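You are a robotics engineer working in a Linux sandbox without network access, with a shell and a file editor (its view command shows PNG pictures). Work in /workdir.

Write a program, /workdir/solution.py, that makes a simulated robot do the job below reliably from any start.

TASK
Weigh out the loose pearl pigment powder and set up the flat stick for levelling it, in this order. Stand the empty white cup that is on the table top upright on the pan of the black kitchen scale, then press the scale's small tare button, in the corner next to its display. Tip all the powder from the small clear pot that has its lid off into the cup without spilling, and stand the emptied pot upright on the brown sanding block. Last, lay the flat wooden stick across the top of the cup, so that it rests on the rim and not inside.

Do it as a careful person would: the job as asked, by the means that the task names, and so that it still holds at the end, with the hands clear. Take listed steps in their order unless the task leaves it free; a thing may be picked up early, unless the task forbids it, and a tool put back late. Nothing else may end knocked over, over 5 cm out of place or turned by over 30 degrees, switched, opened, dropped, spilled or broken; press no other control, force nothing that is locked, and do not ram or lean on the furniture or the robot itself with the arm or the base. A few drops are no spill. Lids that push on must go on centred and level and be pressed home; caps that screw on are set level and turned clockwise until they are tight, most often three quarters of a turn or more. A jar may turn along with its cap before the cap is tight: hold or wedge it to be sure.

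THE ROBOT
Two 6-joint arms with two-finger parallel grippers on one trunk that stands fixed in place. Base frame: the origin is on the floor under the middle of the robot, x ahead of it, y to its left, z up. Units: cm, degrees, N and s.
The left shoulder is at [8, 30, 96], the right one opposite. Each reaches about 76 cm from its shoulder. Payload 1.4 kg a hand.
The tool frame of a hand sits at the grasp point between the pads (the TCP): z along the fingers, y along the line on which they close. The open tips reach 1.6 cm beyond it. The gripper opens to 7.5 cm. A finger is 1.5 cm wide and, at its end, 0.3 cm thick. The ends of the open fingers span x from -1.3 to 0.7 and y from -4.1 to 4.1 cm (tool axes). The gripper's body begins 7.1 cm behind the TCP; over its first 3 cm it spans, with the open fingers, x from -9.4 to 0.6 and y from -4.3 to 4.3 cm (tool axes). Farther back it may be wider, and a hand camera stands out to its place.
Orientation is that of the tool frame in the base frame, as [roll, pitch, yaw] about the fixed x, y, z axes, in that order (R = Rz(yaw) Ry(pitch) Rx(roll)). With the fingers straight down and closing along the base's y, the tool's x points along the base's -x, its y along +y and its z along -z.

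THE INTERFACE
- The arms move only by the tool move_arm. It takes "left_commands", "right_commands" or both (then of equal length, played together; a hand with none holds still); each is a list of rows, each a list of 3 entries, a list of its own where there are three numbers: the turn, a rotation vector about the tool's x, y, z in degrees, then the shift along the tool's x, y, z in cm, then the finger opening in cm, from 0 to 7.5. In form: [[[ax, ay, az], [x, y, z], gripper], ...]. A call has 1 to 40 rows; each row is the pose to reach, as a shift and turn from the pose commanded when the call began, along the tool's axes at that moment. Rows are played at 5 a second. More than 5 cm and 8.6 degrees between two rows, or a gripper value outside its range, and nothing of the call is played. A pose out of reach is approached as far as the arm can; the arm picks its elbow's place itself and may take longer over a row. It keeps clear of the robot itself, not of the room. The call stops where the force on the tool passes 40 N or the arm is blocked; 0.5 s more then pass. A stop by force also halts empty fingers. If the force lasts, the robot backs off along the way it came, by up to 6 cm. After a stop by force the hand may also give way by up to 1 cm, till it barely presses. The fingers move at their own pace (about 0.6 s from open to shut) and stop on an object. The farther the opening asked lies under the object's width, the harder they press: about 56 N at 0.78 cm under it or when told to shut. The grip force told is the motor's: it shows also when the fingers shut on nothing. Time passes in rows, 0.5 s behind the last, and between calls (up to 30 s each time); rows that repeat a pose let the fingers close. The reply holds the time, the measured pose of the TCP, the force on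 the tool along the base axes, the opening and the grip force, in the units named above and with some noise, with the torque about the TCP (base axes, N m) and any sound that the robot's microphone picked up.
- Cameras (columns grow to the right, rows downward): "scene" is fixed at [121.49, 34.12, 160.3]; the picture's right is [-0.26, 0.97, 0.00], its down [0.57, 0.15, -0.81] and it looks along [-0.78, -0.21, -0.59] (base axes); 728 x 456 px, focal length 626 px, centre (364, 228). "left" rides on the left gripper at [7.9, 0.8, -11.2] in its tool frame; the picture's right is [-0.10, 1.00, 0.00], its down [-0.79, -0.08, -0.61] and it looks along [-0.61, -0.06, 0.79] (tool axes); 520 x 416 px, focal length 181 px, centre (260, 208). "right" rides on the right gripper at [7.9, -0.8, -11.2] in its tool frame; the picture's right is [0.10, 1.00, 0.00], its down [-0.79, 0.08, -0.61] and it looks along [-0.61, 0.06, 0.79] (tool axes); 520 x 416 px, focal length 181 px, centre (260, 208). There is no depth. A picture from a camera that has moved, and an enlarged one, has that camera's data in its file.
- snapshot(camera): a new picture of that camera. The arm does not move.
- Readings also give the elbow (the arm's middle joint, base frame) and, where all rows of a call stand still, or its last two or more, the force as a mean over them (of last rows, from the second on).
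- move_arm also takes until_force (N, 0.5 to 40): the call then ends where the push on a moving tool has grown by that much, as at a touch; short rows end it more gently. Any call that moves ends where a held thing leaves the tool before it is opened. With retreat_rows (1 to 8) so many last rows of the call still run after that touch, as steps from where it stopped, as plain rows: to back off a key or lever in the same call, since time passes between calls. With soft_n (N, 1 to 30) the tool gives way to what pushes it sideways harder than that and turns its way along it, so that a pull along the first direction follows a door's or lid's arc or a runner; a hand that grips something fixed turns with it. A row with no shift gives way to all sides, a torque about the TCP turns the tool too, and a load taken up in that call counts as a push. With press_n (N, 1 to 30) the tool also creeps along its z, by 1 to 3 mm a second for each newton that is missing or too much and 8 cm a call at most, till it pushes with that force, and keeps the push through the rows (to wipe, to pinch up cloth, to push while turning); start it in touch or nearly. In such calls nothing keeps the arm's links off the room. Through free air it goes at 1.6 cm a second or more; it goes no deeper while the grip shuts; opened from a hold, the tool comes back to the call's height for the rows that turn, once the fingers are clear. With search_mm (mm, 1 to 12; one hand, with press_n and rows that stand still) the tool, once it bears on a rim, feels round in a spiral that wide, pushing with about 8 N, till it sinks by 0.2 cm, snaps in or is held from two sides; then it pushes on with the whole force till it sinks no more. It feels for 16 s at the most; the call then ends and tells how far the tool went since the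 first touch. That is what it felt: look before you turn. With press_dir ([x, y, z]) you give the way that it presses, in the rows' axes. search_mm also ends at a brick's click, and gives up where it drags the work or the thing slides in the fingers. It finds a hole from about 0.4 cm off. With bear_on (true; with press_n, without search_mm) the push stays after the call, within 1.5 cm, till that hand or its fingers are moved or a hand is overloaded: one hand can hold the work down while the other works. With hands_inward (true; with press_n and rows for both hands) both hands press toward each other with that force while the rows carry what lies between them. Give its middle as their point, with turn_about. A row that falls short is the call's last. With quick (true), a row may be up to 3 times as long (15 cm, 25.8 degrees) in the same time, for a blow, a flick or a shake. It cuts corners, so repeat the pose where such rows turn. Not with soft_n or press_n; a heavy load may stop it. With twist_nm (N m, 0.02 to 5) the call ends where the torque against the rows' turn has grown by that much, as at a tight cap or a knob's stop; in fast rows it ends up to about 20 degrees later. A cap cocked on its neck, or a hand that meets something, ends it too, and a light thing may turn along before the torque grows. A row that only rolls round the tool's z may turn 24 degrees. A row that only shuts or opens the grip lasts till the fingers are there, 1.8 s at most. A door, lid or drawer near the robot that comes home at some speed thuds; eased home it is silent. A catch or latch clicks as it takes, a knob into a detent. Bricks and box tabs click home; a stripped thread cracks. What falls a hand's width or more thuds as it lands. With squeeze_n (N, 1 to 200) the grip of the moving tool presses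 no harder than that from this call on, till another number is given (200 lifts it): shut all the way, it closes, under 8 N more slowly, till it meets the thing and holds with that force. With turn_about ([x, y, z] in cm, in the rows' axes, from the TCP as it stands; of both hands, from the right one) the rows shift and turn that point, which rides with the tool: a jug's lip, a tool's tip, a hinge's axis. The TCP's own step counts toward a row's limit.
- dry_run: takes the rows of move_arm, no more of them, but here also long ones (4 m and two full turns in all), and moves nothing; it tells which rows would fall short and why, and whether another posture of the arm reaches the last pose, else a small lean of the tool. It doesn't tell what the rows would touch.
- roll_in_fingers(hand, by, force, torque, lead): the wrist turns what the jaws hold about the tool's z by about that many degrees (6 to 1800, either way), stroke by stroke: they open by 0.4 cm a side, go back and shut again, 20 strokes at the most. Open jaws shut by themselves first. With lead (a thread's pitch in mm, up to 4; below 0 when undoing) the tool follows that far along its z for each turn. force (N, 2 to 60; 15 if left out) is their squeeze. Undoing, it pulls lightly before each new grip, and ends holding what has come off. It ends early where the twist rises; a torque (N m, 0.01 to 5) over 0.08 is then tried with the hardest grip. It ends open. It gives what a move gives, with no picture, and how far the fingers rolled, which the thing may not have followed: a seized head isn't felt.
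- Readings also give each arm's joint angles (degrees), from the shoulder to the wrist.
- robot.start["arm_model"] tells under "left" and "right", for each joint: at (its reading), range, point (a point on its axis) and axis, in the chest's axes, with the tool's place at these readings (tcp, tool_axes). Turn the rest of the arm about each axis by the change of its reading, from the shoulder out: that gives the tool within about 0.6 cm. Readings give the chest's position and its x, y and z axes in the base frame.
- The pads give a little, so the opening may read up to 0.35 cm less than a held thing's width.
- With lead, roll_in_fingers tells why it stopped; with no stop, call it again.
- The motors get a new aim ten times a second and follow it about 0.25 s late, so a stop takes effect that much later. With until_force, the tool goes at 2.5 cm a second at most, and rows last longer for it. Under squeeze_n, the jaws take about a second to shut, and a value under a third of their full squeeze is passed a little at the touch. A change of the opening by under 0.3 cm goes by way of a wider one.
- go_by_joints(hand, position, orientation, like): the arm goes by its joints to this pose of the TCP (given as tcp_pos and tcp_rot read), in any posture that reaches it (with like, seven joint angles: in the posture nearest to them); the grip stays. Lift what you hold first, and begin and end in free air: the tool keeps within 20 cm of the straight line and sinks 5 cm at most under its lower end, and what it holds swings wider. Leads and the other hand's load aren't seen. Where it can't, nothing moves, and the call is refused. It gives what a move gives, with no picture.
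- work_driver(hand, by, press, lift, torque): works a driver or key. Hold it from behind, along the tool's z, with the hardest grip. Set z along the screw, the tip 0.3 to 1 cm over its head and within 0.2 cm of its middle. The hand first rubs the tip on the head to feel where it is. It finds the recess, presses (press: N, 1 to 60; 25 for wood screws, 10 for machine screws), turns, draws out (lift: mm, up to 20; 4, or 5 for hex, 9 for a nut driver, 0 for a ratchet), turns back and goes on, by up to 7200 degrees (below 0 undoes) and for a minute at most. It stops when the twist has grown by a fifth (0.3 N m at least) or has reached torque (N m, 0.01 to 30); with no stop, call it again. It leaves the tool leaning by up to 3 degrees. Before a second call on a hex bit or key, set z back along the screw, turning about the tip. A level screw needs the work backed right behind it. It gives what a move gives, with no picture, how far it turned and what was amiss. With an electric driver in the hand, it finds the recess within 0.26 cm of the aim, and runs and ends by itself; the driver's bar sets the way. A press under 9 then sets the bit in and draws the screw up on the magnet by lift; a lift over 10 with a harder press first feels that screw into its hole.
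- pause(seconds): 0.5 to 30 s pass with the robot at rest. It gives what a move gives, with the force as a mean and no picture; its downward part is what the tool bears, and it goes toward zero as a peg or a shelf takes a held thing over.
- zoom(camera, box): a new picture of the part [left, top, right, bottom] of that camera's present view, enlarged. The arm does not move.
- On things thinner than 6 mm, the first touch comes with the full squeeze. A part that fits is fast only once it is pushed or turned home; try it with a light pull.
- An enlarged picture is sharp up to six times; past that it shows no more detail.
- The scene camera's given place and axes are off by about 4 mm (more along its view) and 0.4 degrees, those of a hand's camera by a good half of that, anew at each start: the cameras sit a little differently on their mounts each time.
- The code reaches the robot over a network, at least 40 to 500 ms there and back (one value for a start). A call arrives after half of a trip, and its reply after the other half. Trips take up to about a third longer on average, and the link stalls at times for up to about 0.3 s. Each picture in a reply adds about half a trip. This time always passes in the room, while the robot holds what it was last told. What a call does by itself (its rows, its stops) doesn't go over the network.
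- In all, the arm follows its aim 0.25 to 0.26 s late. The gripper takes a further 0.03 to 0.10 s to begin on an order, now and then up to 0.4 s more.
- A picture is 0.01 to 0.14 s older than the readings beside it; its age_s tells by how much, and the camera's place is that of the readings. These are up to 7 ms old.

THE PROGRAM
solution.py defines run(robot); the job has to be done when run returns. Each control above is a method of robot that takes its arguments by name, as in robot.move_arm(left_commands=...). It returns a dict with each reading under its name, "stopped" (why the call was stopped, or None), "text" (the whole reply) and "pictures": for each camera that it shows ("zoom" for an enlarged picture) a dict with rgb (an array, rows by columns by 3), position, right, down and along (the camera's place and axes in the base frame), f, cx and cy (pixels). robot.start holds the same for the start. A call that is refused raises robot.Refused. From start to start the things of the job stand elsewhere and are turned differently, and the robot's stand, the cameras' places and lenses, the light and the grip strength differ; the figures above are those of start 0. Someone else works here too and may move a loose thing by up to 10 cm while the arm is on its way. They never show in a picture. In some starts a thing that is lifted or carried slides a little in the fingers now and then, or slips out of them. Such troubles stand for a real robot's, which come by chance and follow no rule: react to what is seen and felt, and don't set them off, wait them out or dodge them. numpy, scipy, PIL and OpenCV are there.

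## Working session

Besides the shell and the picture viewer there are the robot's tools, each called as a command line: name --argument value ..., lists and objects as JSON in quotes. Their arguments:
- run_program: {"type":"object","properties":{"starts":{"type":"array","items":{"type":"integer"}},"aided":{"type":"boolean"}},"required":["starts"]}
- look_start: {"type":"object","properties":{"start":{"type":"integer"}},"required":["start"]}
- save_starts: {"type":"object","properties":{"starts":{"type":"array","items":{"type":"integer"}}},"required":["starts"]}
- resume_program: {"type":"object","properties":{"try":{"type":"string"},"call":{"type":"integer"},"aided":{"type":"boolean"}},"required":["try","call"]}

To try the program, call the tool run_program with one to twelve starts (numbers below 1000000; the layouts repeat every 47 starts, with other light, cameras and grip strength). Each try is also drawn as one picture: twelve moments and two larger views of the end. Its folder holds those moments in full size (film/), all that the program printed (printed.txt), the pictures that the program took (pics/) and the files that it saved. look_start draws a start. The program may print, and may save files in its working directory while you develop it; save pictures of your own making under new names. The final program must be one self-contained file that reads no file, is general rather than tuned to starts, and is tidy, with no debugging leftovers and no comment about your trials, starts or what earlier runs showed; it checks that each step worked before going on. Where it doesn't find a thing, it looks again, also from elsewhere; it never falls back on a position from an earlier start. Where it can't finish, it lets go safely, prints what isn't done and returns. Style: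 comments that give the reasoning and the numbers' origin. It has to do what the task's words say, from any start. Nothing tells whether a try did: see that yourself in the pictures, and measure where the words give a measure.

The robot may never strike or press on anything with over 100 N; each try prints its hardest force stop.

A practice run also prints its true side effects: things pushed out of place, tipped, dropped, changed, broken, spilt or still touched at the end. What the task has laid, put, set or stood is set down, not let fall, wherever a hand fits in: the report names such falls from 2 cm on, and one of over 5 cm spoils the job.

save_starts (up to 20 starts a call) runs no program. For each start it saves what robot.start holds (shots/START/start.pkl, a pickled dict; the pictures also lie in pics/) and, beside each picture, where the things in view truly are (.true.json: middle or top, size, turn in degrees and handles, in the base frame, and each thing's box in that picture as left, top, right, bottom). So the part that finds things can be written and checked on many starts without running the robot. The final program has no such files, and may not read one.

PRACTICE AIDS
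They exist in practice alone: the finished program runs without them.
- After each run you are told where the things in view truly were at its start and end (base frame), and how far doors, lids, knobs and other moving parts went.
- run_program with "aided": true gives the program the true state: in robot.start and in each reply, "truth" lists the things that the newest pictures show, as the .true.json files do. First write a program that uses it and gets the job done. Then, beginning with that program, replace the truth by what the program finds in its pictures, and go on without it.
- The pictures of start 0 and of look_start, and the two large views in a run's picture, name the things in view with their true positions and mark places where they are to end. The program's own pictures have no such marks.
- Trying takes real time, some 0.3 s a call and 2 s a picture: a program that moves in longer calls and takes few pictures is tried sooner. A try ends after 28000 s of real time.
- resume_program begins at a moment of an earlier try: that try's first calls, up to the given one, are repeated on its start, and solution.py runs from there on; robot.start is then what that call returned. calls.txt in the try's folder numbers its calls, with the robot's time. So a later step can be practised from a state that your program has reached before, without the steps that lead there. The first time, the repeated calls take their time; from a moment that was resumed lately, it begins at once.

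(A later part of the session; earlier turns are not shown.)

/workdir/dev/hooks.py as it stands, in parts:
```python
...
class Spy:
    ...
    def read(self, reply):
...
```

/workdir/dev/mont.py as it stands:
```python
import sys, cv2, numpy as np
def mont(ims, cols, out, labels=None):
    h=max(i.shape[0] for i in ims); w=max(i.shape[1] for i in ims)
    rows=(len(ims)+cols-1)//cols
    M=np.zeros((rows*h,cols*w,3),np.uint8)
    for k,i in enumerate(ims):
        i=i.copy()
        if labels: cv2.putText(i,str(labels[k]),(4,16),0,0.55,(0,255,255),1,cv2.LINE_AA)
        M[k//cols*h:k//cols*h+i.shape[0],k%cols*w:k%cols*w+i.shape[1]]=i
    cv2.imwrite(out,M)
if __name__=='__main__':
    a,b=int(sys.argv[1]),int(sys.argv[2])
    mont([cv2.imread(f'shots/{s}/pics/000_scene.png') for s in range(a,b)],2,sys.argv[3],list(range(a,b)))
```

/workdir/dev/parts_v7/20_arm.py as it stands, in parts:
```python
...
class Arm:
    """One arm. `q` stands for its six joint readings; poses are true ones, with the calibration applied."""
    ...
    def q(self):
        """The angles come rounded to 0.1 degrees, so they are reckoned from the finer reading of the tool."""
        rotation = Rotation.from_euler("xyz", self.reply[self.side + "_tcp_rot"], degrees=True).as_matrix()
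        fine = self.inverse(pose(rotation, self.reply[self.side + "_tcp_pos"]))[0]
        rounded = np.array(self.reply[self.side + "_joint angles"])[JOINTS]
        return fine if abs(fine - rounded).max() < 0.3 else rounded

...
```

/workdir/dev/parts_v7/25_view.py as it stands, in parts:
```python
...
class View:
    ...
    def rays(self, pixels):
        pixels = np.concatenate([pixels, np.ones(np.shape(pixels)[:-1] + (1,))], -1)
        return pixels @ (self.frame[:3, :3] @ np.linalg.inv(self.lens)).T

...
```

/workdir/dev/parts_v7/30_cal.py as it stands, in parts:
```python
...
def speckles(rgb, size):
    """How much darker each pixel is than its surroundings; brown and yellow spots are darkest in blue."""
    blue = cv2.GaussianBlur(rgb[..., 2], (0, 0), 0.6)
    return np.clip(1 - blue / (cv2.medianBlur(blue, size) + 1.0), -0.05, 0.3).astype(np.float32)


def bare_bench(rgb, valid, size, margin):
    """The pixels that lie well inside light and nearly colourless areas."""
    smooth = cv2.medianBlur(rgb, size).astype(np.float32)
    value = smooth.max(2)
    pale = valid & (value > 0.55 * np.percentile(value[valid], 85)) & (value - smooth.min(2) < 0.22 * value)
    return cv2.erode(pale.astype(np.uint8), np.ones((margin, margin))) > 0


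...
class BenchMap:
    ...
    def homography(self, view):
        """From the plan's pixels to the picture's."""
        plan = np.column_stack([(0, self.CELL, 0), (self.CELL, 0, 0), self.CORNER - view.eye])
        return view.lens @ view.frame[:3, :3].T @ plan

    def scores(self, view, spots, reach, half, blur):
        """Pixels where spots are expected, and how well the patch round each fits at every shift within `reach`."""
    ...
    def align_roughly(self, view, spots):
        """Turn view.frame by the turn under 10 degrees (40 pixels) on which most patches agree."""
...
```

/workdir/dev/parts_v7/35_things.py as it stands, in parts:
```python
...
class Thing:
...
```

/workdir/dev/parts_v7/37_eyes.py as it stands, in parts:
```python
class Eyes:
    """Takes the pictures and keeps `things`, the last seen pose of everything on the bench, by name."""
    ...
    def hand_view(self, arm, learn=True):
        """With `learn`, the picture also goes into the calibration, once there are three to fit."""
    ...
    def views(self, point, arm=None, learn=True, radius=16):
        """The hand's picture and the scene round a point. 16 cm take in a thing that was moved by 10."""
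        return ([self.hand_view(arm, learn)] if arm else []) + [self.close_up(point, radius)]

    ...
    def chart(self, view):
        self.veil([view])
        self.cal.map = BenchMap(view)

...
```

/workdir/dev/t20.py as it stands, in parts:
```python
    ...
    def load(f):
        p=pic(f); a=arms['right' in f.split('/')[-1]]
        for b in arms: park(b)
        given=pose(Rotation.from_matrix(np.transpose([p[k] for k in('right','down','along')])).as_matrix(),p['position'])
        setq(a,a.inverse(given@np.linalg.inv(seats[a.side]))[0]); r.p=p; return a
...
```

run_program --starts '[190,60,157,79,167,165,169,179]' --aided true

```text
start 190: the program ran to its end; ended at 119 s after 54 calls; force stops 0; side effects: none; picture: runs/049_start190/film.png
truly, at the start (base frame, cm): mixing cup middle [61.0, 22.5, 94.7], turned -90.0 degrees; kitchen scale pan top [52.8, 6.5, 91.8], turned -90.0 degrees; kitchen scale tare button middle [42.4, 1.0, 91.9], slid to -0.0 (shut 0.0, open 0.2); pearl pigment pot middle [54.5, -13.1, 104.0], turned 1.0 degrees; sanding block middle [47.5, -36.0, 91.5], turned -104.0 degrees; stir stick middle [48.0, 31.5, 101.9], turned -105.0 degrees; gloss paint tin middle [48.0, 31.5, 95.9], turned -90.0 degrees; lid middle [42.0, -10.5, 90.5], turned -90.0 degrees; kitchen scale middle [51.0, 6.5, 90.9], turned -90.0 degrees; gloss paint tin middle [55.0, -10.5, 95.9], turned -90.0 degrees; glove drawer middle [56.4, -10.5, 76.5], slid to 0.0 (shut 0.0, open 38.0); clamp drawer middle [56.5, 50.2, 76.5], slid to 0.0 (shut 0.0, open 38.0); mixing drawer middle [56.5, -61.8, 76.5], slid to 0.0 (shut 0.0, open 38.0)
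truly, at the end (base frame, cm): mixing cup middle [61.0, 22.5, 94.7], turned -90.0 degrees; kitchen scale pan top [52.8, 6.5, 91.8], turned -90.0 degrees; kitchen scale tare button middle [42.4, 1.0, 91.9], slid to -0.0 (shut 0.0, open 0.2); pearl pigment pot middle [54.5, -13.1, 104.0], turned 1.0 degrees; sanding block middle [47.5, -36.0, 91.5], turned -104.0 degrees; stir stick middle [48.0, 31.5, 101.9], turned -105.0 degrees; gloss paint tin middle [55.0, -10.5, 95.9], turned -90.0 degrees; lid middle [42.0, -10.5, 90.5], turned -90.0 degrees; kitchen scale middle [51.0, 6.5, 90.9], turned -90.0 degrees; gloss paint tin middle [48.0, 31.5, 95.9], turned -90.0 degrees
truly, parts that move: kitchen scale tare button slides from 0 (shut) to 2 (open) mm: -0 at the start, -0 to -0 on the way, -0 at the end; glove drawer slides from 0 (shut) to 380 (open) mm: 0 at the start, 0 to 0 on the way, 0 at the end; clamp drawer slides from 0 (shut) to 380 (open) mm: 0 at the start, 0 to 0 on the way, 0 at the end; mixing drawer slides from 0 (shut) to 380 (open) mm: 0 at the start, 0 to 0 on the way, 0 at the end
left 0 []
right 3 [13, 14, 12]

start 60: the program ran to its end; ended at 126 s after 54 calls; force stops 0; side effects: none; picture: runs/049_start60/film.png
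truly, at the start (base frame, cm): mixing cup middle [71.9, 28.5, 94.7], turned -169.0 degrees; kitchen scale pan top [52.8, 14.5, 91.8], turned -90.0 degrees; kitchen scale tare button middle [42.4, 9.0, 91.9], slid to -0.0 (shut 0.0, open 0.2); pearl pigment pot middle [53.9, -2.7, 104.0], turned -154.0 degrees; sanding block middle [41.0, -21.4, 91.5], turned -11.0 degrees; stir stick middle [48.0, 39.5, 101.9], turned -105.0 degrees; kitchen scale middle [51.0, 14.5, 90.9], turned -90.0 degrees; gloss paint tin middle [48.0, 39.5, 95.9], turned -90.0 degrees; lid middle [42.0, -2.5, 90.5], turned -90.0 degrees; mixing drawer middle [56.5, -51.8, 76.5], slid to 0.0 (shut 0.0, open 38.0); gloss paint tin middle [55.0, -2.5, 95.9], turned -90.0 degrees; glove drawer middle [56.4, -0.5, 76.5], slid to 0.0 (shut 0.0, open 38.0)
truly, at the end (base frame, cm): mixing cup middle [71.9, 28.5, 94.7], turned -169.0 degrees; kitchen scale pan top [52.8, 14.5, 91.8], turned -90.0 degrees; kitchen scale tare button middle [42.4, 9.0, 91.9], slid to -0.0 (shut 0.0, open 0.2); pearl pigment pot middle [53.9, -2.7, 104.0], turned -154.0 degrees; sanding block middle [41.0, -21.4, 91.5], turned -11.0 degrees; stir stick middle [48.0, 39.5, 101.9], turned -105.0 degrees; gloss paint tin middle [55.0, -2.5, 95.9], turned -90.0 degrees; kitchen scale middle [51.0, 14.5, 90.9], turned -90.0 degrees; lid middle [42.0, -2.5, 90.5], turned -90.0 degrees; gloss paint tin middle [48.0, 39.5, 95.9], turned -90.0 degrees
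truly, parts that move: kitchen scale tare button slides from 0 (shut) to 2 (open) mm: -0 at the start, -0 to -0 on the way, -0 at the end; mixing drawer slides from 0 (shut) to 380 (open) mm: 0 at the start, 0 to 0 on the way, 0 at the end; glove drawer slides from 0 (shut) to 380 (open) mm: 0 at the start, 0 to 0 on the way, 0 at the end
left 9 [35, 52, 32, 39, 40, 31, 25, 40, 40]
right 8 [32, 28, 29, 29, 67, 14, 31, 31]

start 157: the program ran to its end; ended at 140 s after 54 calls; force stops 0; side effects: none; picture: runs/049_start157/film.png
truly, at the start (base frame, cm): mixing cup middle [64.4, 2.4, 94.7], turned 171.0 degrees; kitchen scale pan top [47.8, -4.2, 91.8], turned -90.0 degrees; kitchen scale tare button middle [37.4, -9.7, 91.9], slid to -0.0 (shut 0.0, open 0.2); pearl pigment pot middle [51.1, -22.0, 104.0], turned -132.0 degrees; sanding block middle [55.7, -34.1, 91.5], turned -47.0 degrees; stir stick middle [43.0, 20.8, 101.9], turned -105.0 degrees; gloss paint tin middle [43.0, 20.8, 95.9], turned -90.0 degrees; lid middle [37.0, -21.2, 90.5], turned -90.0 degrees; gloss paint tin middle [50.0, -21.2, 95.9], turned -90.0 degrees; kitchen scale middle [46.0, -4.2, 90.9], turned -90.0 degrees; mixing drawer middle [51.5, -56.8, 76.5], slid to 0.0 (shut 0.0, open 38.0); clamp drawer middle [51.5, 55.2, 76.5], slid to 0.0 (shut 0.0, open 38.0)
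truly, at the end (base frame, cm): mixing cup middle [64.4, 2.4, 94.7], turned 171.0 degrees; kitchen scale pan top [47.8, -4.2, 91.8], turned -90.0 degrees; kitchen scale tare button middle [37.4, -9.7, 91.9], slid to -0.0 (shut 0.0, open 0.2); pearl pigment pot middle [51.1, -22.0, 104.0], turned -132.0 degrees; sanding block middle [55.7, -34.1, 91.5], turned -47.0 degrees; stir stick middle [43.0, 20.8, 101.9], turned -105.0 degrees; gloss paint tin middle [50.0, -21.2, 95.9], turned -90.0 degrees; kitchen scale middle [46.0, -4.2, 90.9], turned -90.0 degrees; short tape strip middle [87.4, 12.5, 108.3], turned 12.0 degrees; lid middle [37.0, -21.2, 90.5], turned -90.0 degrees; gloss paint tin middle [43.0, 20.8, 95.9], turned -90.0 degrees; lid middle [91.0, -33.5, 94.2], turned -90.0 degrees; indigo pigment pot middle [91.0, -33.5, 92.2], turned -90.0 degrees
truly, parts that move: kitchen scale tare button slides from 0 (shut) to 2 (open) mm: -0 at the start, -0 to -0 on the way, -0 at the end; mixing drawer slides from 0 (shut) to 380 (open) mm: 0 at the start, 0 to 0 on the way, 0 at the end; clamp drawer slides from 0 (shut) to 380 (open) mm: 0 at the start, 0 to 0 on the way, 0 at the end; glove drawer slides from 0 (shut) to 380 (open) mm: 0 at the start, 0 to 0 on the way, 0 at the end
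left 8 [43, 42, 24, 22, 66, 35, 30, 20]
right 9 [21, 21, 31, 21, 47, 21, 18, 32, 33]

start 79: the program ran to its end; ended at 121 s after 54 calls; force stops 0; side effects: none; picture: runs/049_start79/film.png
truly, at the start (base frame, cm): mixing cup middle [71.9, 23.4, 94.7], turned -82.0 degrees; kitchen scale pan top [57.8, 8.4, 91.8], turned -90.0 degrees; kitchen scale tare button middle [47.4, 2.9, 91.9], slid to -0.0 (shut 0.0, open 0.2); pearl pigment pot middle [60.4, -9.3, 104.0], turned 82.0 degrees; sanding block middle [62.3, -24.2, 91.5], turned 93.0 degrees; stir stick middle [53.0, 33.4, 101.9], turned -105.0 degrees; gloss paint tin middle [53.0, 33.4, 95.9], turned -90.0 degrees; lid middle [47.0, -8.6, 90.5], turned -90.0 degrees; kitchen scale middle [56.0, 8.4, 90.9], turned -90.0 degrees; gloss paint tin middle [60.0, -8.6, 95.9], turned -90.0 degrees; glove drawer middle [61.4, -5.5, 76.5], slid to 0.0 (shut 0.0, open 38.0); clamp drawer middle [61.5, 55.2, 76.5], slid to 0.0 (shut 0.0, open 38.0); mixing drawer middle [61.5, -56.8, 76.5], slid to 0.0 (shut 0.0, open 38.0)
truly, at the end (base frame, cm): mixing cup middle [71.9, 23.4, 94.7], turned -82.0 degrees; kitchen scale pan top [57.8, 8.4, 91.8], turned -90.0 degrees; kitchen scale tare button middle [47.4, 2.9, 91.9], slid to -0.0 (shut 0.0, open 0.2); pearl pigment pot middle [60.4, -9.3, 104.0], turned 83.0 degrees; sanding block middle [62.3, -24.2, 91.5], turned 93.0 degrees; stir stick middle [53.0, 33.4, 101.9], turned -105.0 degrees; gloss paint tin middle [60.0, -8.6, 95.9], turned -90.0 degrees; kitchen scale middle [56.0, 8.4, 90.9], turned -90.0 degrees; lid middle [47.0, -8.6, 90.5], turned -90.0 degrees; gloss paint tin middle [53.0, 33.4, 95.9], turned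 -90.0 degrees; glove drawer middle [61.4, -5.5, 76.5], slid to 0.0 (shut 0.0, open 38.0)
truly, parts that move: kitchen scale tare button slides from 0 (shut) to 2 (open) mm: -0 at the start, -0 to -0 on the way, -0 at the end; glove drawer slides from 0 (shut) to 380 (open) mm: 0 at the start, 0 to 0 on the way, 0 at the end; clamp drawer slides from 0 (shut) to 380 (open) mm: 0 at the start, 0 to 0 on the way, 0 at the end; mixing drawer slides from 0 (shut) to 380 (open) mm: 0 at the start, 0 to 0 on the way, 0 at the end
left 9 [58, 88, 44, 45, 64, 48, 82, 67, 58]
right 9 [38, 42, 47, 56, 72, 12, 29, 63, 45]

start 167: the program ran to its end; ended at 129 s after 54 calls; force stops 0; side effects: none; picture: runs/049_start167/film.png
truly, at the start (base frame, cm): mixing cup middle [66.3, 18.8, 94.7], turned 62.0 degrees; kitchen scale pan top [57.8, 0.5, 91.8], turned -90.0 degrees; kitchen scale tare button middle [47.4, -5.0, 91.9], slid to -0.0 (shut 0.0, open 0.2); pearl pigment pot middle [59.4, -17.6, 104.0], turned -121.0 degrees; sanding block middle [46.6, -26.9, 91.5], turned 141.0 degrees; stir stick middle [53.0, 25.5, 101.9], turned -105.0 degrees; lid middle [47.0, -16.5, 90.5], turned -90.0 degrees; gloss paint tin middle [53.0, 25.5, 95.9], turned -90.0 degrees; gloss paint tin middle [60.0, -16.5, 95.9], turned -90.0 degrees; mixing drawer middle [61.5, -46.8, 76.5], slid to 0.0 (shut 0.0, open 38.0); kitchen scale middle [56.0, 0.5, 90.9], turned -90.0 degrees; glove drawer middle [61.4, 4.5, 76.5], slid to 0.0 (shut 0.0, open 38.0)
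truly, at the end (base frame, cm): mixing cup middle [66.3, 18.8, 94.7], turned 62.0 degrees; kitchen scale pan top [57.8, 0.5, 91.8], turned -90.0 degrees; kitchen scale tare button middle [47.4, -5.0, 91.9], slid to -0.0 (shut 0.0, open 0.2); pearl pigment pot middle [59.4, -17.6, 104.0], turned -121.0 degrees; sanding block middle [46.6, -26.9, 91.5], turned 141.0 degrees; stir stick middle [53.0, 25.5, 101.9], turned -105.0 degrees; gloss paint tin middle [60.0, -16.5, 95.9], turned -90.0 degrees; kitchen scale middle [56.0, 0.5, 90.9], turned -90.0 degrees; lid middle [47.0, -16.5, 90.5], turned -90.0 degrees; gloss paint tin middle [53.0, 25.5, 95.9], turned -90.0 degrees
truly, parts that move: kitchen scale tare button slides from 0 (shut) to 2 (open) mm: -0 at the start, -0 to -0 on the way, -0 at the end; mixing drawer slides from 0 (shut) to 380 (open) mm: 0 at the start, 0 to 0 on the way, 0 at the end; glove drawer slides from 0 (shut) to 380 (open) mm: 0 at the start, 0 to 0 on the way, 0 at the end
left 9 [28, 42, 25, 22, 37, 33, 32, 51, 39]
right 9 [41, 42, 32, 37, 50, 15, 21, 38, 32]

start 165: the program ran to its end; ended at 118 s after 54 calls; force stops 0; side effects: none; picture: runs/049_start165/film.png
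truly, at the start (base frame, cm): mixing cup middle [69.9, -2.0, 94.7], turned -24.0 degrees; kitchen scale pan top [52.8, -6.6, 91.8], turned -90.0 degrees; kitchen scale tare button middle [42.4, -12.1, 91.9], slid to -0.0 (shut 0.0, open 0.2); pearl pigment pot middle [55.4, -22.9, 104.0], turned 116.0 degrees; sanding block middle [45.3, -47.0, 91.5], turned -85.0 degrees; stir stick middle [48.0, 18.4, 101.9], turned -105.0 degrees; lid middle [42.0, -23.6, 90.5], turned -90.0 degrees; gloss paint tin middle [48.0, 18.4, 95.9], turned -90.0 degrees; gloss paint tin middle [55.0, -23.6, 95.9], turned -90.0 degrees; kitchen scale middle [51.0, -6.6, 90.9], turned -90.0 degrees; mixing drawer middle [56.5, -51.8, 76.5], slid to 0.0 (shut 0.0, open 38.0); glove drawer middle [56.4, -0.5, 76.5], slid to 0.0 (shut 0.0, open 38.0); clamp drawer middle [56.5, 60.2, 76.5], slid to 0.0 (shut 0.0, open 38.0)
truly, at the end (base frame, cm): mixing cup middle [69.9, -2.0, 94.7], turned -24.0 degrees; kitchen scale pan top [52.8, -6.6, 91.8], turned -90.0 degrees; kitchen scale tare button middle [42.4, -12.1, 91.9], slid to -0.0 (shut 0.0, open 0.2); pearl pigment pot middle [55.4, -22.9, 104.0], turned 116.0 degrees; sanding block middle [45.3, -47.0, 91.5], turned -85.0 degrees; stir stick middle [48.0, 18.4, 101.9], turned -105.0 degrees; gloss paint tin middle [55.0, -23.6, 95.9], turned -90.0 degrees; kitchen scale middle [51.0, -6.6, 90.9], turned -90.0 degrees; lid middle [42.0, -23.6, 90.5], turned -90.0 degrees; gloss paint tin middle [48.0, 18.4, 95.9], turned -90.0 degrees; short tape strip middle [92.4, 10.2, 108.3], turned 12.0 degrees; glove drawer middle [56.4, -0.5, 76.5], slid to 0.0 (shut 0.0, open 38.0)
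truly, parts that move: kitchen scale tare button slides from 0 (shut) to 2 (open) mm: -0 at the start, -0 to -0 on the way, -0 at the end; mixing drawer slides from 0 (shut) to 380 (open) mm: 0 at the start, 0 to 0 on the way, 0 at the end; glove drawer slides from 0 (shut) to 380 (open) mm: 0 at the start, 0 to 0 on the way, 0 at the end; clamp drawer slides from 0 (shut) to 380 (open) mm: 0 at the start, 0 to 0 on the way, 0 at the end
left 9 [39, 42, 48, 52, 20, 72, 57, 41, 38]
right 9 [52, 49, 50, 53, 42, 46, 57, 36, 41]

start 169: the program ran to its end; ended at 139 s after 54 calls; force stops 0; side effects: none; picture: runs/049_start169/film.png
truly, at the start (base frame, cm): mixing cup middle [71.1, 22.4, 94.7], turned 127.0 degrees; kitchen scale pan top [57.8, 3.8, 91.8], turned -90.0 degrees; kitchen scale tare button middle [47.4, -1.7, 91.9], slid to -0.0 (shut 0.0, open 0.2); pearl pigment pot middle [60.9, -12.3, 104.0], turned -81.0 degrees; sanding block middle [47.6, -26.5, 91.5], turned 71.0 degrees; stir stick middle [53.0, 28.8, 101.9], turned -105.0 degrees; gloss paint tin middle [53.0, 28.8, 95.9], turned -90.0 degrees; lid middle [47.0, -13.2, 90.5], turned -90.0 degrees; mixing drawer middle [61.5, -36.8, 76.5], slid to 0.0 (shut 0.0, open 38.0); gloss paint tin middle [60.0, -13.2, 95.9], turned -90.0 degrees; glove drawer middle [61.4, 14.5, 76.5], slid to 0.0 (shut 0.0, open 38.0); kitchen scale middle [56.0, 3.8, 90.9], turned -90.0 degrees
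truly, at the end (base frame, cm): mixing cup middle [71.1, 22.4, 94.7], turned 127.0 degrees; kitchen scale pan top [57.8, 3.8, 91.8], turned -90.0 degrees; kitchen scale tare button middle [47.4, -1.7, 91.9], slid to -0.0 (shut 0.0, open 0.2); pearl pigment pot middle [60.9, -12.3, 104.0], turned -81.0 degrees; sanding block middle [47.6, -26.5, 91.5], turned 71.0 degrees; stir stick middle [53.0, 28.8, 101.9], turned -105.0 degrees; gloss paint tin middle [60.0, -13.2, 95.9], turned -90.0 degrees; kitchen scale middle [56.0, 3.8, 90.9], turned -90.0 degrees; lid middle [47.0, -13.2, 90.5], turned -90.0 degrees; gloss paint tin middle [53.0, 28.8, 95.9], turned -90.0 degrees
truly, parts that move: kitchen scale tare button slides from 0 (shut) to 2 (open) mm: -0 at the start, -0 to -0 on the way, -0 at the end; mixing drawer slides from 0 (shut) to 380 (open) mm: 0 at the start, 0 to 0 on the way, 0 at the end; glove drawer slides from 0 (shut) to 380 (open) mm: 0 at the start, 0 to 0 on the way, 0 at the end
left 9 [30, 33, 22, 22, 21, 32, 20, 32, 26]
right 8 [34, 26, 13, 15, 39, 24, 35, 30]

start 179: the program ran to its end; ended at 127 s after 54 calls; force stops 0; side effects: none; picture: runs/049_start179/film.png
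truly, at the start (base frame, cm): mixing cup middle [71.1, 27.0, 94.7], turned 24.0 degrees; kitchen scale pan top [52.8, 11.9, 91.8], turned -90.0 degrees; kitchen scale tare button middle [42.4, 6.4, 91.9], slid to -0.0 (shut 0.0, open 0.2); pearl pigment pot middle [53.4, -3.1, 104.0], turned 0.0 degrees; sanding block middle [46.1, -29.1, 91.5], turned 106.0 degrees; stir stick middle [48.0, 36.9, 101.9], turned -105.0 degrees; gloss paint tin middle [48.0, 36.9, 95.9], turned -90.0 degrees; kitchen scale middle [51.0, 11.9, 90.9], turned -90.0 degrees; lid middle [42.0, -5.1, 90.5], turned -90.0 degrees; gloss paint tin middle [55.0, -5.1, 95.9], turned -90.0 degrees; mixing drawer middle [56.5, -51.8, 76.5], slid to 0.0 (shut 0.0, open 38.0); glove drawer middle [56.4, -0.5, 76.5], slid to 0.0 (shut 0.0, open 38.0)
truly, at the end (base frame, cm): mixing cup middle [71.1, 27.0, 94.7], turned 24.0 degrees; kitchen scale pan top [52.8, 11.9, 91.8], turned -90.0 degrees; kitchen scale tare button middle [42.4, 6.4, 91.9], slid to -0.0 (shut 0.0, open 0.2); pearl pigment pot middle [53.4, -3.1, 104.0], turned 0.0 degrees; sanding block middle [46.1, -29.1, 91.5], turned 106.0 degrees; stir stick middle [48.0, 36.9, 101.9], turned -105.0 degrees; gloss paint tin middle [55.0, -5.1, 95.9], turned -90.0 degrees; kitchen scale middle [51.0, 11.9, 90.9], turned -90.0 degrees; lid middle [42.0, -5.1, 90.5], turned -90.0 degrees; gloss paint tin middle [48.0, 36.9, 95.9], turned -90.0 degrees
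truly, parts that move: kitchen scale tare button slides from 0 (shut) to 2 (open) mm: -0 at the start, -0 to -0 on the way, -0 at the end; mixing drawer slides from 0 (shut) to 380 (open) mm: 0 at the start, 0 to 0 on the way, 0 at the end; glove drawer slides from 0 (shut) to 380 (open) mm: 0 at the start, 0 to 0 on the way, 0 at the end
left 9 [25, 26, 26, 28, 12, 24, 26, 24, 19]
right 8 [37, 34, 17, 20, 43, 18, 21, 18]
```

```bash
cd /workdir && cp dev/solution_clean_v8.py solution.py && cat > dev/t50.py <<'E'
exec(open('/workdir/dev/load.py').read())
import zlib
D=pickle.loads(zlib.decompress(open('/workdir/runs/049_start190/cal.pkl','rb').read()))
ims=[];lab=[]
for n,k,r,_ in D['whole'][3:]+D['zooms']:
    p=r['pictures']['zoom']; im=p['rgb']
    print(k['box'], im.shape, 'burnt',(im[...,2]>=250).mean().round(2), np.percentile(im[...,2],[10,50,90]), im.reshape(-1,3).mean(0))
    ims.append(cv2.resize(im[...,::-1],(480,300))); lab.append(str(k['box']))
mont(ims,3,'/workdir/dev/m0.png',lab)
E
python3 dev/t50.py
```

```text
[0.0, 228.0, 364.0, 456.0] (456, 728, 3) burnt 0.47 [ 47. 236. 255.] [188.89 181.02 175.96]
[364.0, 228.0, 728.0, 456.0] (456, 728, 3) burnt 0.68 [106. 254. 255.] [227.14 223.27 221.72]
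[0.0, 370.0, 182.0, 456.0] (456, 728, 3) burnt 0.73 [129. 255. 255.] [244.37 235.3  227.39]
[182.0, 395.0, 364.0, 456.0] (456, 728, 3) burnt 0.63 [155. 254. 255.] [236.89 232.33 229.59]
[364.0, 385.0, 546.0, 456.0] (456, 728, 3) burnt 0.63 [174. 254. 255.] [232.92 229.55 228.52]
[546.0, 360.0, 728.0, 456.0] (456, 728, 3) burnt 0.9 [252. 255. 255.] [250.12 249.02 248.43]
[630.0, 220.0, 728.0, 360.0] (456, 728, 3) burnt 0.66 [176. 254. 255.] [239.82 234.76 231.2 ]
[200.0, 310.0, 300.0, 400.0] (456, 728, 3) burnt 0.61 [153. 254. 255.] [240.24 234.16 229.5 ]
[400.0, 390.0, 460.0, 440.0] (456, 728, 3) burnt 0.99 [254. 255. 255.] [254.65 254.62 254.56]
[0.0, 300.0, 364.0, 456.0] (456, 728, 3) burnt 0.47 [ 47. 236. 255.] [188.89 181.02 175.96]
[364.0, 260.0, 728.0, 456.0] (456, 728, 3) burnt 0.68 [106. 254. 255.] [227.15 223.27 221.72]
```

View /workdir/dev/m0.png

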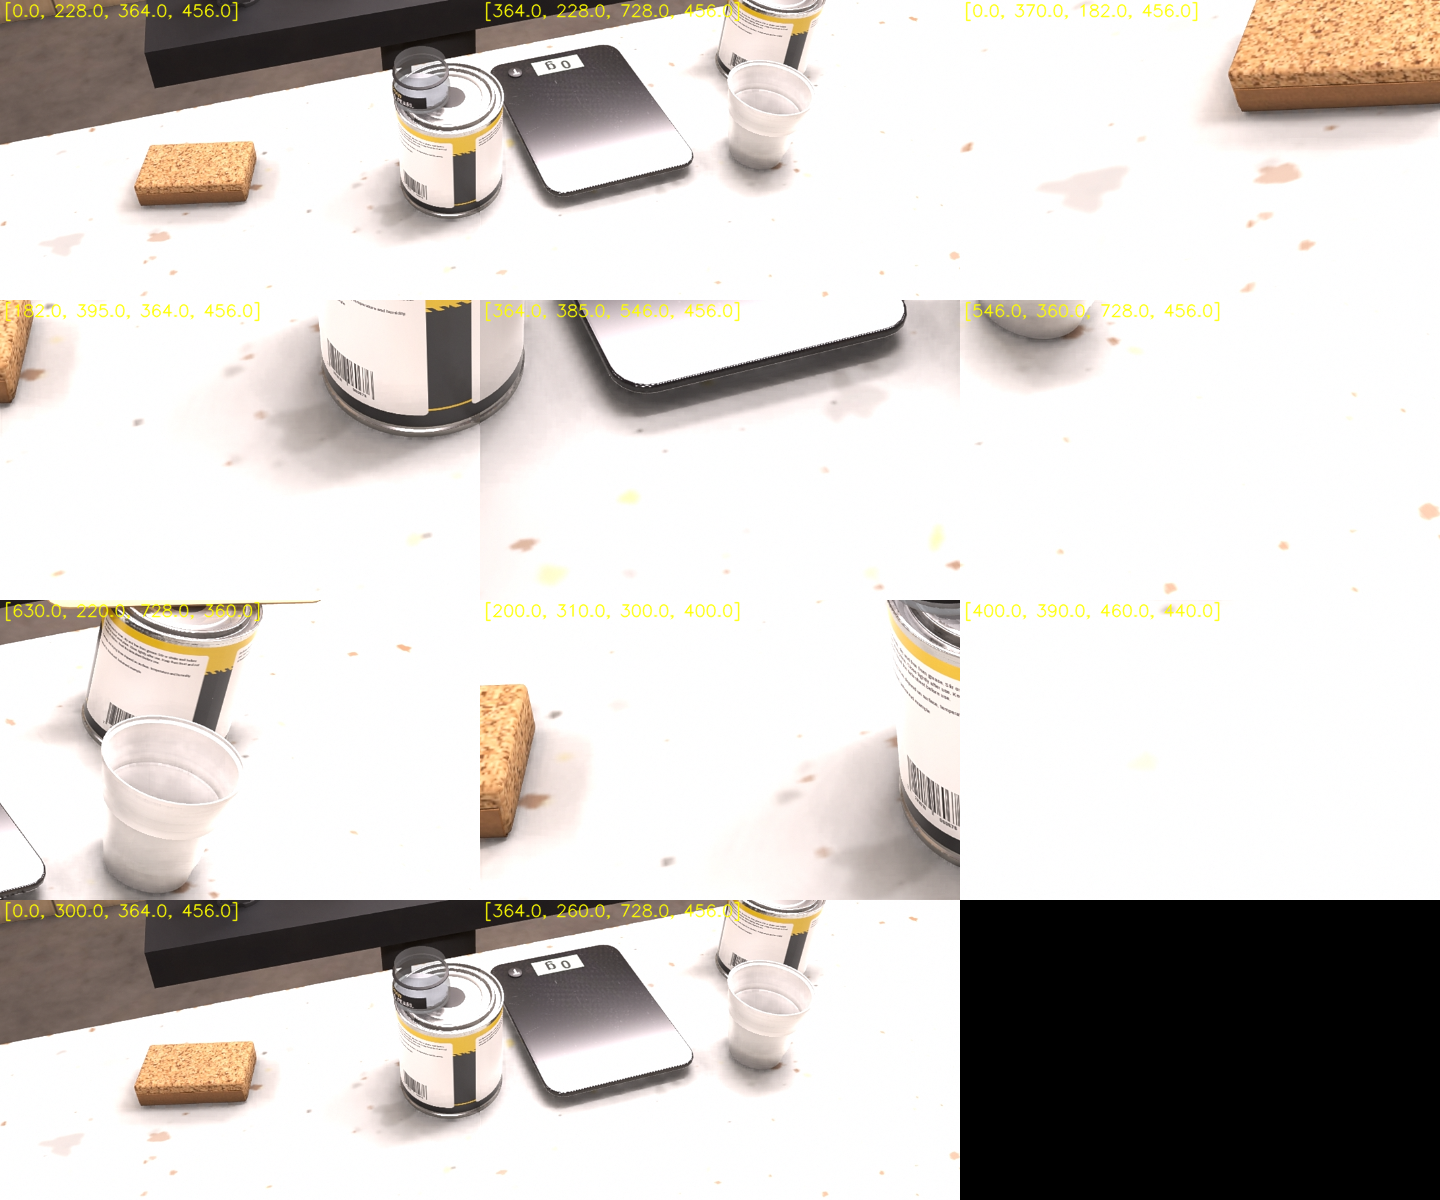

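```bash
cd /workdir && cat > dev/calrep.py <<'E'
# offline replay of the calibration from cal.pkl
exec(open('/workdir/dev/load.py').read())
import zlib
def load(d): return pickle.loads(zlib.decompress(open(d+'/cal.pkl','rb').read()))
class Fake:
    def __init__(s,D): s.start=D['start']; s.q=list(D['whole'])+list(D['hand']); s.arms=None
    def prime(s):
        for a,r in zip(s.arms,s.q[0][3]): a.reply=r
    def pop(s,**k): return s.q.pop(0)[2]
    snapshot=zoom=pop
def setup(D,gain=None):
    R=Fake(D); R.arms=arms=[Arm(R,x) for x in('left','right')]; E=Eyes(R,arms); R.prime()
    if gain:
        R.q=[(n,k,dict(r,pictures={c:dict(p,rgb=np.uint8((p['rgb']*gain).clip(0,255))) if c in('scene','zoom') else p for c,p in r['pictures'].items()}),x) for n,k,r,x in R.q]
    whole=E.whole()
    for k,(kind,f,sc) in D['things'].items(): E.things[k]=Thing(kind,f,sc)
    E.chart(whole)
    return R,E,whole
def replay(D,gain=None):
    R,E,whole=setup(D,gain); views=[]
    while R.q:
        R.prime(); arm=R.arms[R.q[0][1]['camera']=='right']
        views.append((arm,arm.q,E.hand_view(arm)))
    return R,E,whole,views
E
cat > dev/t51.py <<'E'
exec(open('/workdir/dev/calrep.py').read())
D=load('/workdir/runs/049_start190')
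R,E,whole=setup(D)
print({k:(t.foot,round(float(t.score),2)) for k,t in E.things.items()})
m=E.cal.map
cv2.imwrite('/workdir/dev/m1.png',np.uint8(np.clip(255-m.spots*800,0,255)*(0.8+0.2*m.valid)))
ims=[];lab=[]
for k in range(9):
    R.prime(); arm=R.arms[0]; v=E.hand_view(arm,learn=False)
    downward=(v.rays(np.indices(v.shape[::-1]).T)[...,2]<-0.1)&~v.hidden
    spots=speckles(v.rgb,19)*bare_bench(v.rgb,downward,15,9)
    m.align_roughly(v,spots)
    drawn=cv2.warpPerspective(m.spots,m.homography(v),v.shape[::-1])
    valid=cv2.warpPerspective(np.uint8(m.valid),m.homography(v),v.shape[::-1])*downward
    im=np.dstack([255-spots*900,255-spots*900-drawn*0,255-drawn*900*valid]).clip(0,255)*(0.75+0.25*valid[...,None])
    c,maps=m.scores(v,spots,8,14,1.0)
    print(k,len(c),np.sort([x.max() for x in maps])[::-1])
    ims.append(np.uint8(im)); lab.append(str(k))
mont(ims,3,'/workdir/dev/m0.png',lab)
E
python3 dev/t51.py
```

```text
{'cup': (array([61.27, 22.37, 90.  ]), 0.36), 'block': (array([ 48.11, -35.76,  90.  ]), 0.28)}
0 59 [0.92 0.9  0.83 0.82 0.82 0.81 0.76 0.76 0.75 0.73 0.68 0.62 0.62 0.62 0.61 0.58 0.56 0.56 0.55 0.55 0.54 0.53 0.49 0.49 0.48 0.47 0.44 0.43 0.42 0.41 0.39 0.39 0.38 0.36 0.36 0.35 0.34 0.32 0.32 0.3  0.29 0.29 0.28
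 0.28 0.28 0.26 0.25 0.25 0.25 0.21 0.21 0.2  0.16 0.14 0.08 0.07 0.07 0.06 0.05]
1 68 [0.95 0.95 0.95 0.94 0.87 0.85 0.85 0.75 0.75 0.68 0.66 0.62 0.61 0.56 0.55 0.55 0.53 0.52 0.52 0.52 0.49 0.48 0.47 0.46 0.46 0.41 0.41 0.39 0.39 0.38 0.36 0.36 0.34 0.33 0.33 0.31 0.3  0.29 0.29 0.28 0.27 0.26 0.26
 0.26 0.25 0.23 0.23 0.22 0.21 0.19 0.19 0.18 0.18 0.17 0.17 0.16 0.15 0.15 0.13 0.13 0.13 0.12 0.1  0.09 0.08 0.07 0.05 0.01]
2 24 [0.87 0.77 0.74 0.72 0.71 0.6  0.48 0.39 0.38 0.34 0.31 0.27 0.21 0.2  0.16 0.15 0.14 0.1  0.08 0.08 0.07 0.06 0.06 0.05]
3 25 [ 0.93  0.91  0.9   0.86  0.83  0.79  0.76  0.68  0.63  0.55  0.5   0.49  0.45  0.39  0.35  0.29  0.26  0.25  0.23  0.2   0.15  0.08  0.07  0.07 -0.01]
4 40 [0.84 0.84 0.79 0.71 0.67 0.66 0.62 0.48 0.46 0.45 0.44 0.41 0.39 0.39 0.39 0.39 0.36 0.34 0.32 0.3  0.3  0.29 0.28 0.28 0.27 0.23 0.22 0.21 0.2  0.19 0.17 0.15 0.14 0.14 0.14 0.12 0.12 0.08 0.07 0.04]
5 48 [ 0.95  0.95  0.94  0.88  0.86  0.75  0.74  0.74  0.61  0.59  0.57  0.5   0.48  0.48  0.46  0.43  0.42  0.39  0.38  0.36  0.33  0.31  0.31  0.31  0.3   0.29  0.25  0.25  0.25  0.24  0.24  0.2   0.17  0.12  0.1   0.09
  0.09  0.07  0.07  0.07  0.06  0.06  0.05  0.05  0.05  0.05  0.   -0.09]
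6 59 [0.96 0.93 0.93 0.84 0.84 0.75 0.71 0.66 0.6  0.56 0.52 0.52 0.51 0.49 0.48 0.47 0.46 0.45 0.45 0.44 0.43 0.43 0.42 0.42 0.42 0.41 0.41 0.41 0.4  0.39 0.38 0.36 0.34 0.33 0.33 0.32 0.32 0.32 0.3  0.28 0.28 0.26 0.24
 0.19 0.18 0.17 0.17 0.17 0.16 0.16 0.15 0.15 0.15 0.11 0.1  0.07 0.07 0.07 0.05]
7 38 [0.96 0.88 0.84 0.82 0.71 0.54 0.49 0.49 0.46 0.41 0.4  0.39 0.38 0.37 0.36 0.3  0.29 0.28 0.28 0.27 0.27 0.26 0.25 0.21 0.18 0.18 0.16 0.15 0.13 0.12 0.11 0.09 0.08 0.08 0.08 0.07 0.07 0.04]
8 47 [0.9  0.89 0.86 0.84 0.74 0.73 0.72 0.56 0.54 0.52 0.52 0.51 0.47 0.46 0.43 0.42 0.41 0.38 0.38 0.37 0.35 0.34 0.34 0.34 0.33 0.33 0.32 0.32 0.3  0.3  0.29 0.28 0.27 0.24 0.22 0.19 0.17 0.11 0.1  0.09 0.08 0.08 0.07
 0.07 0.06 0.04 0.04]
```

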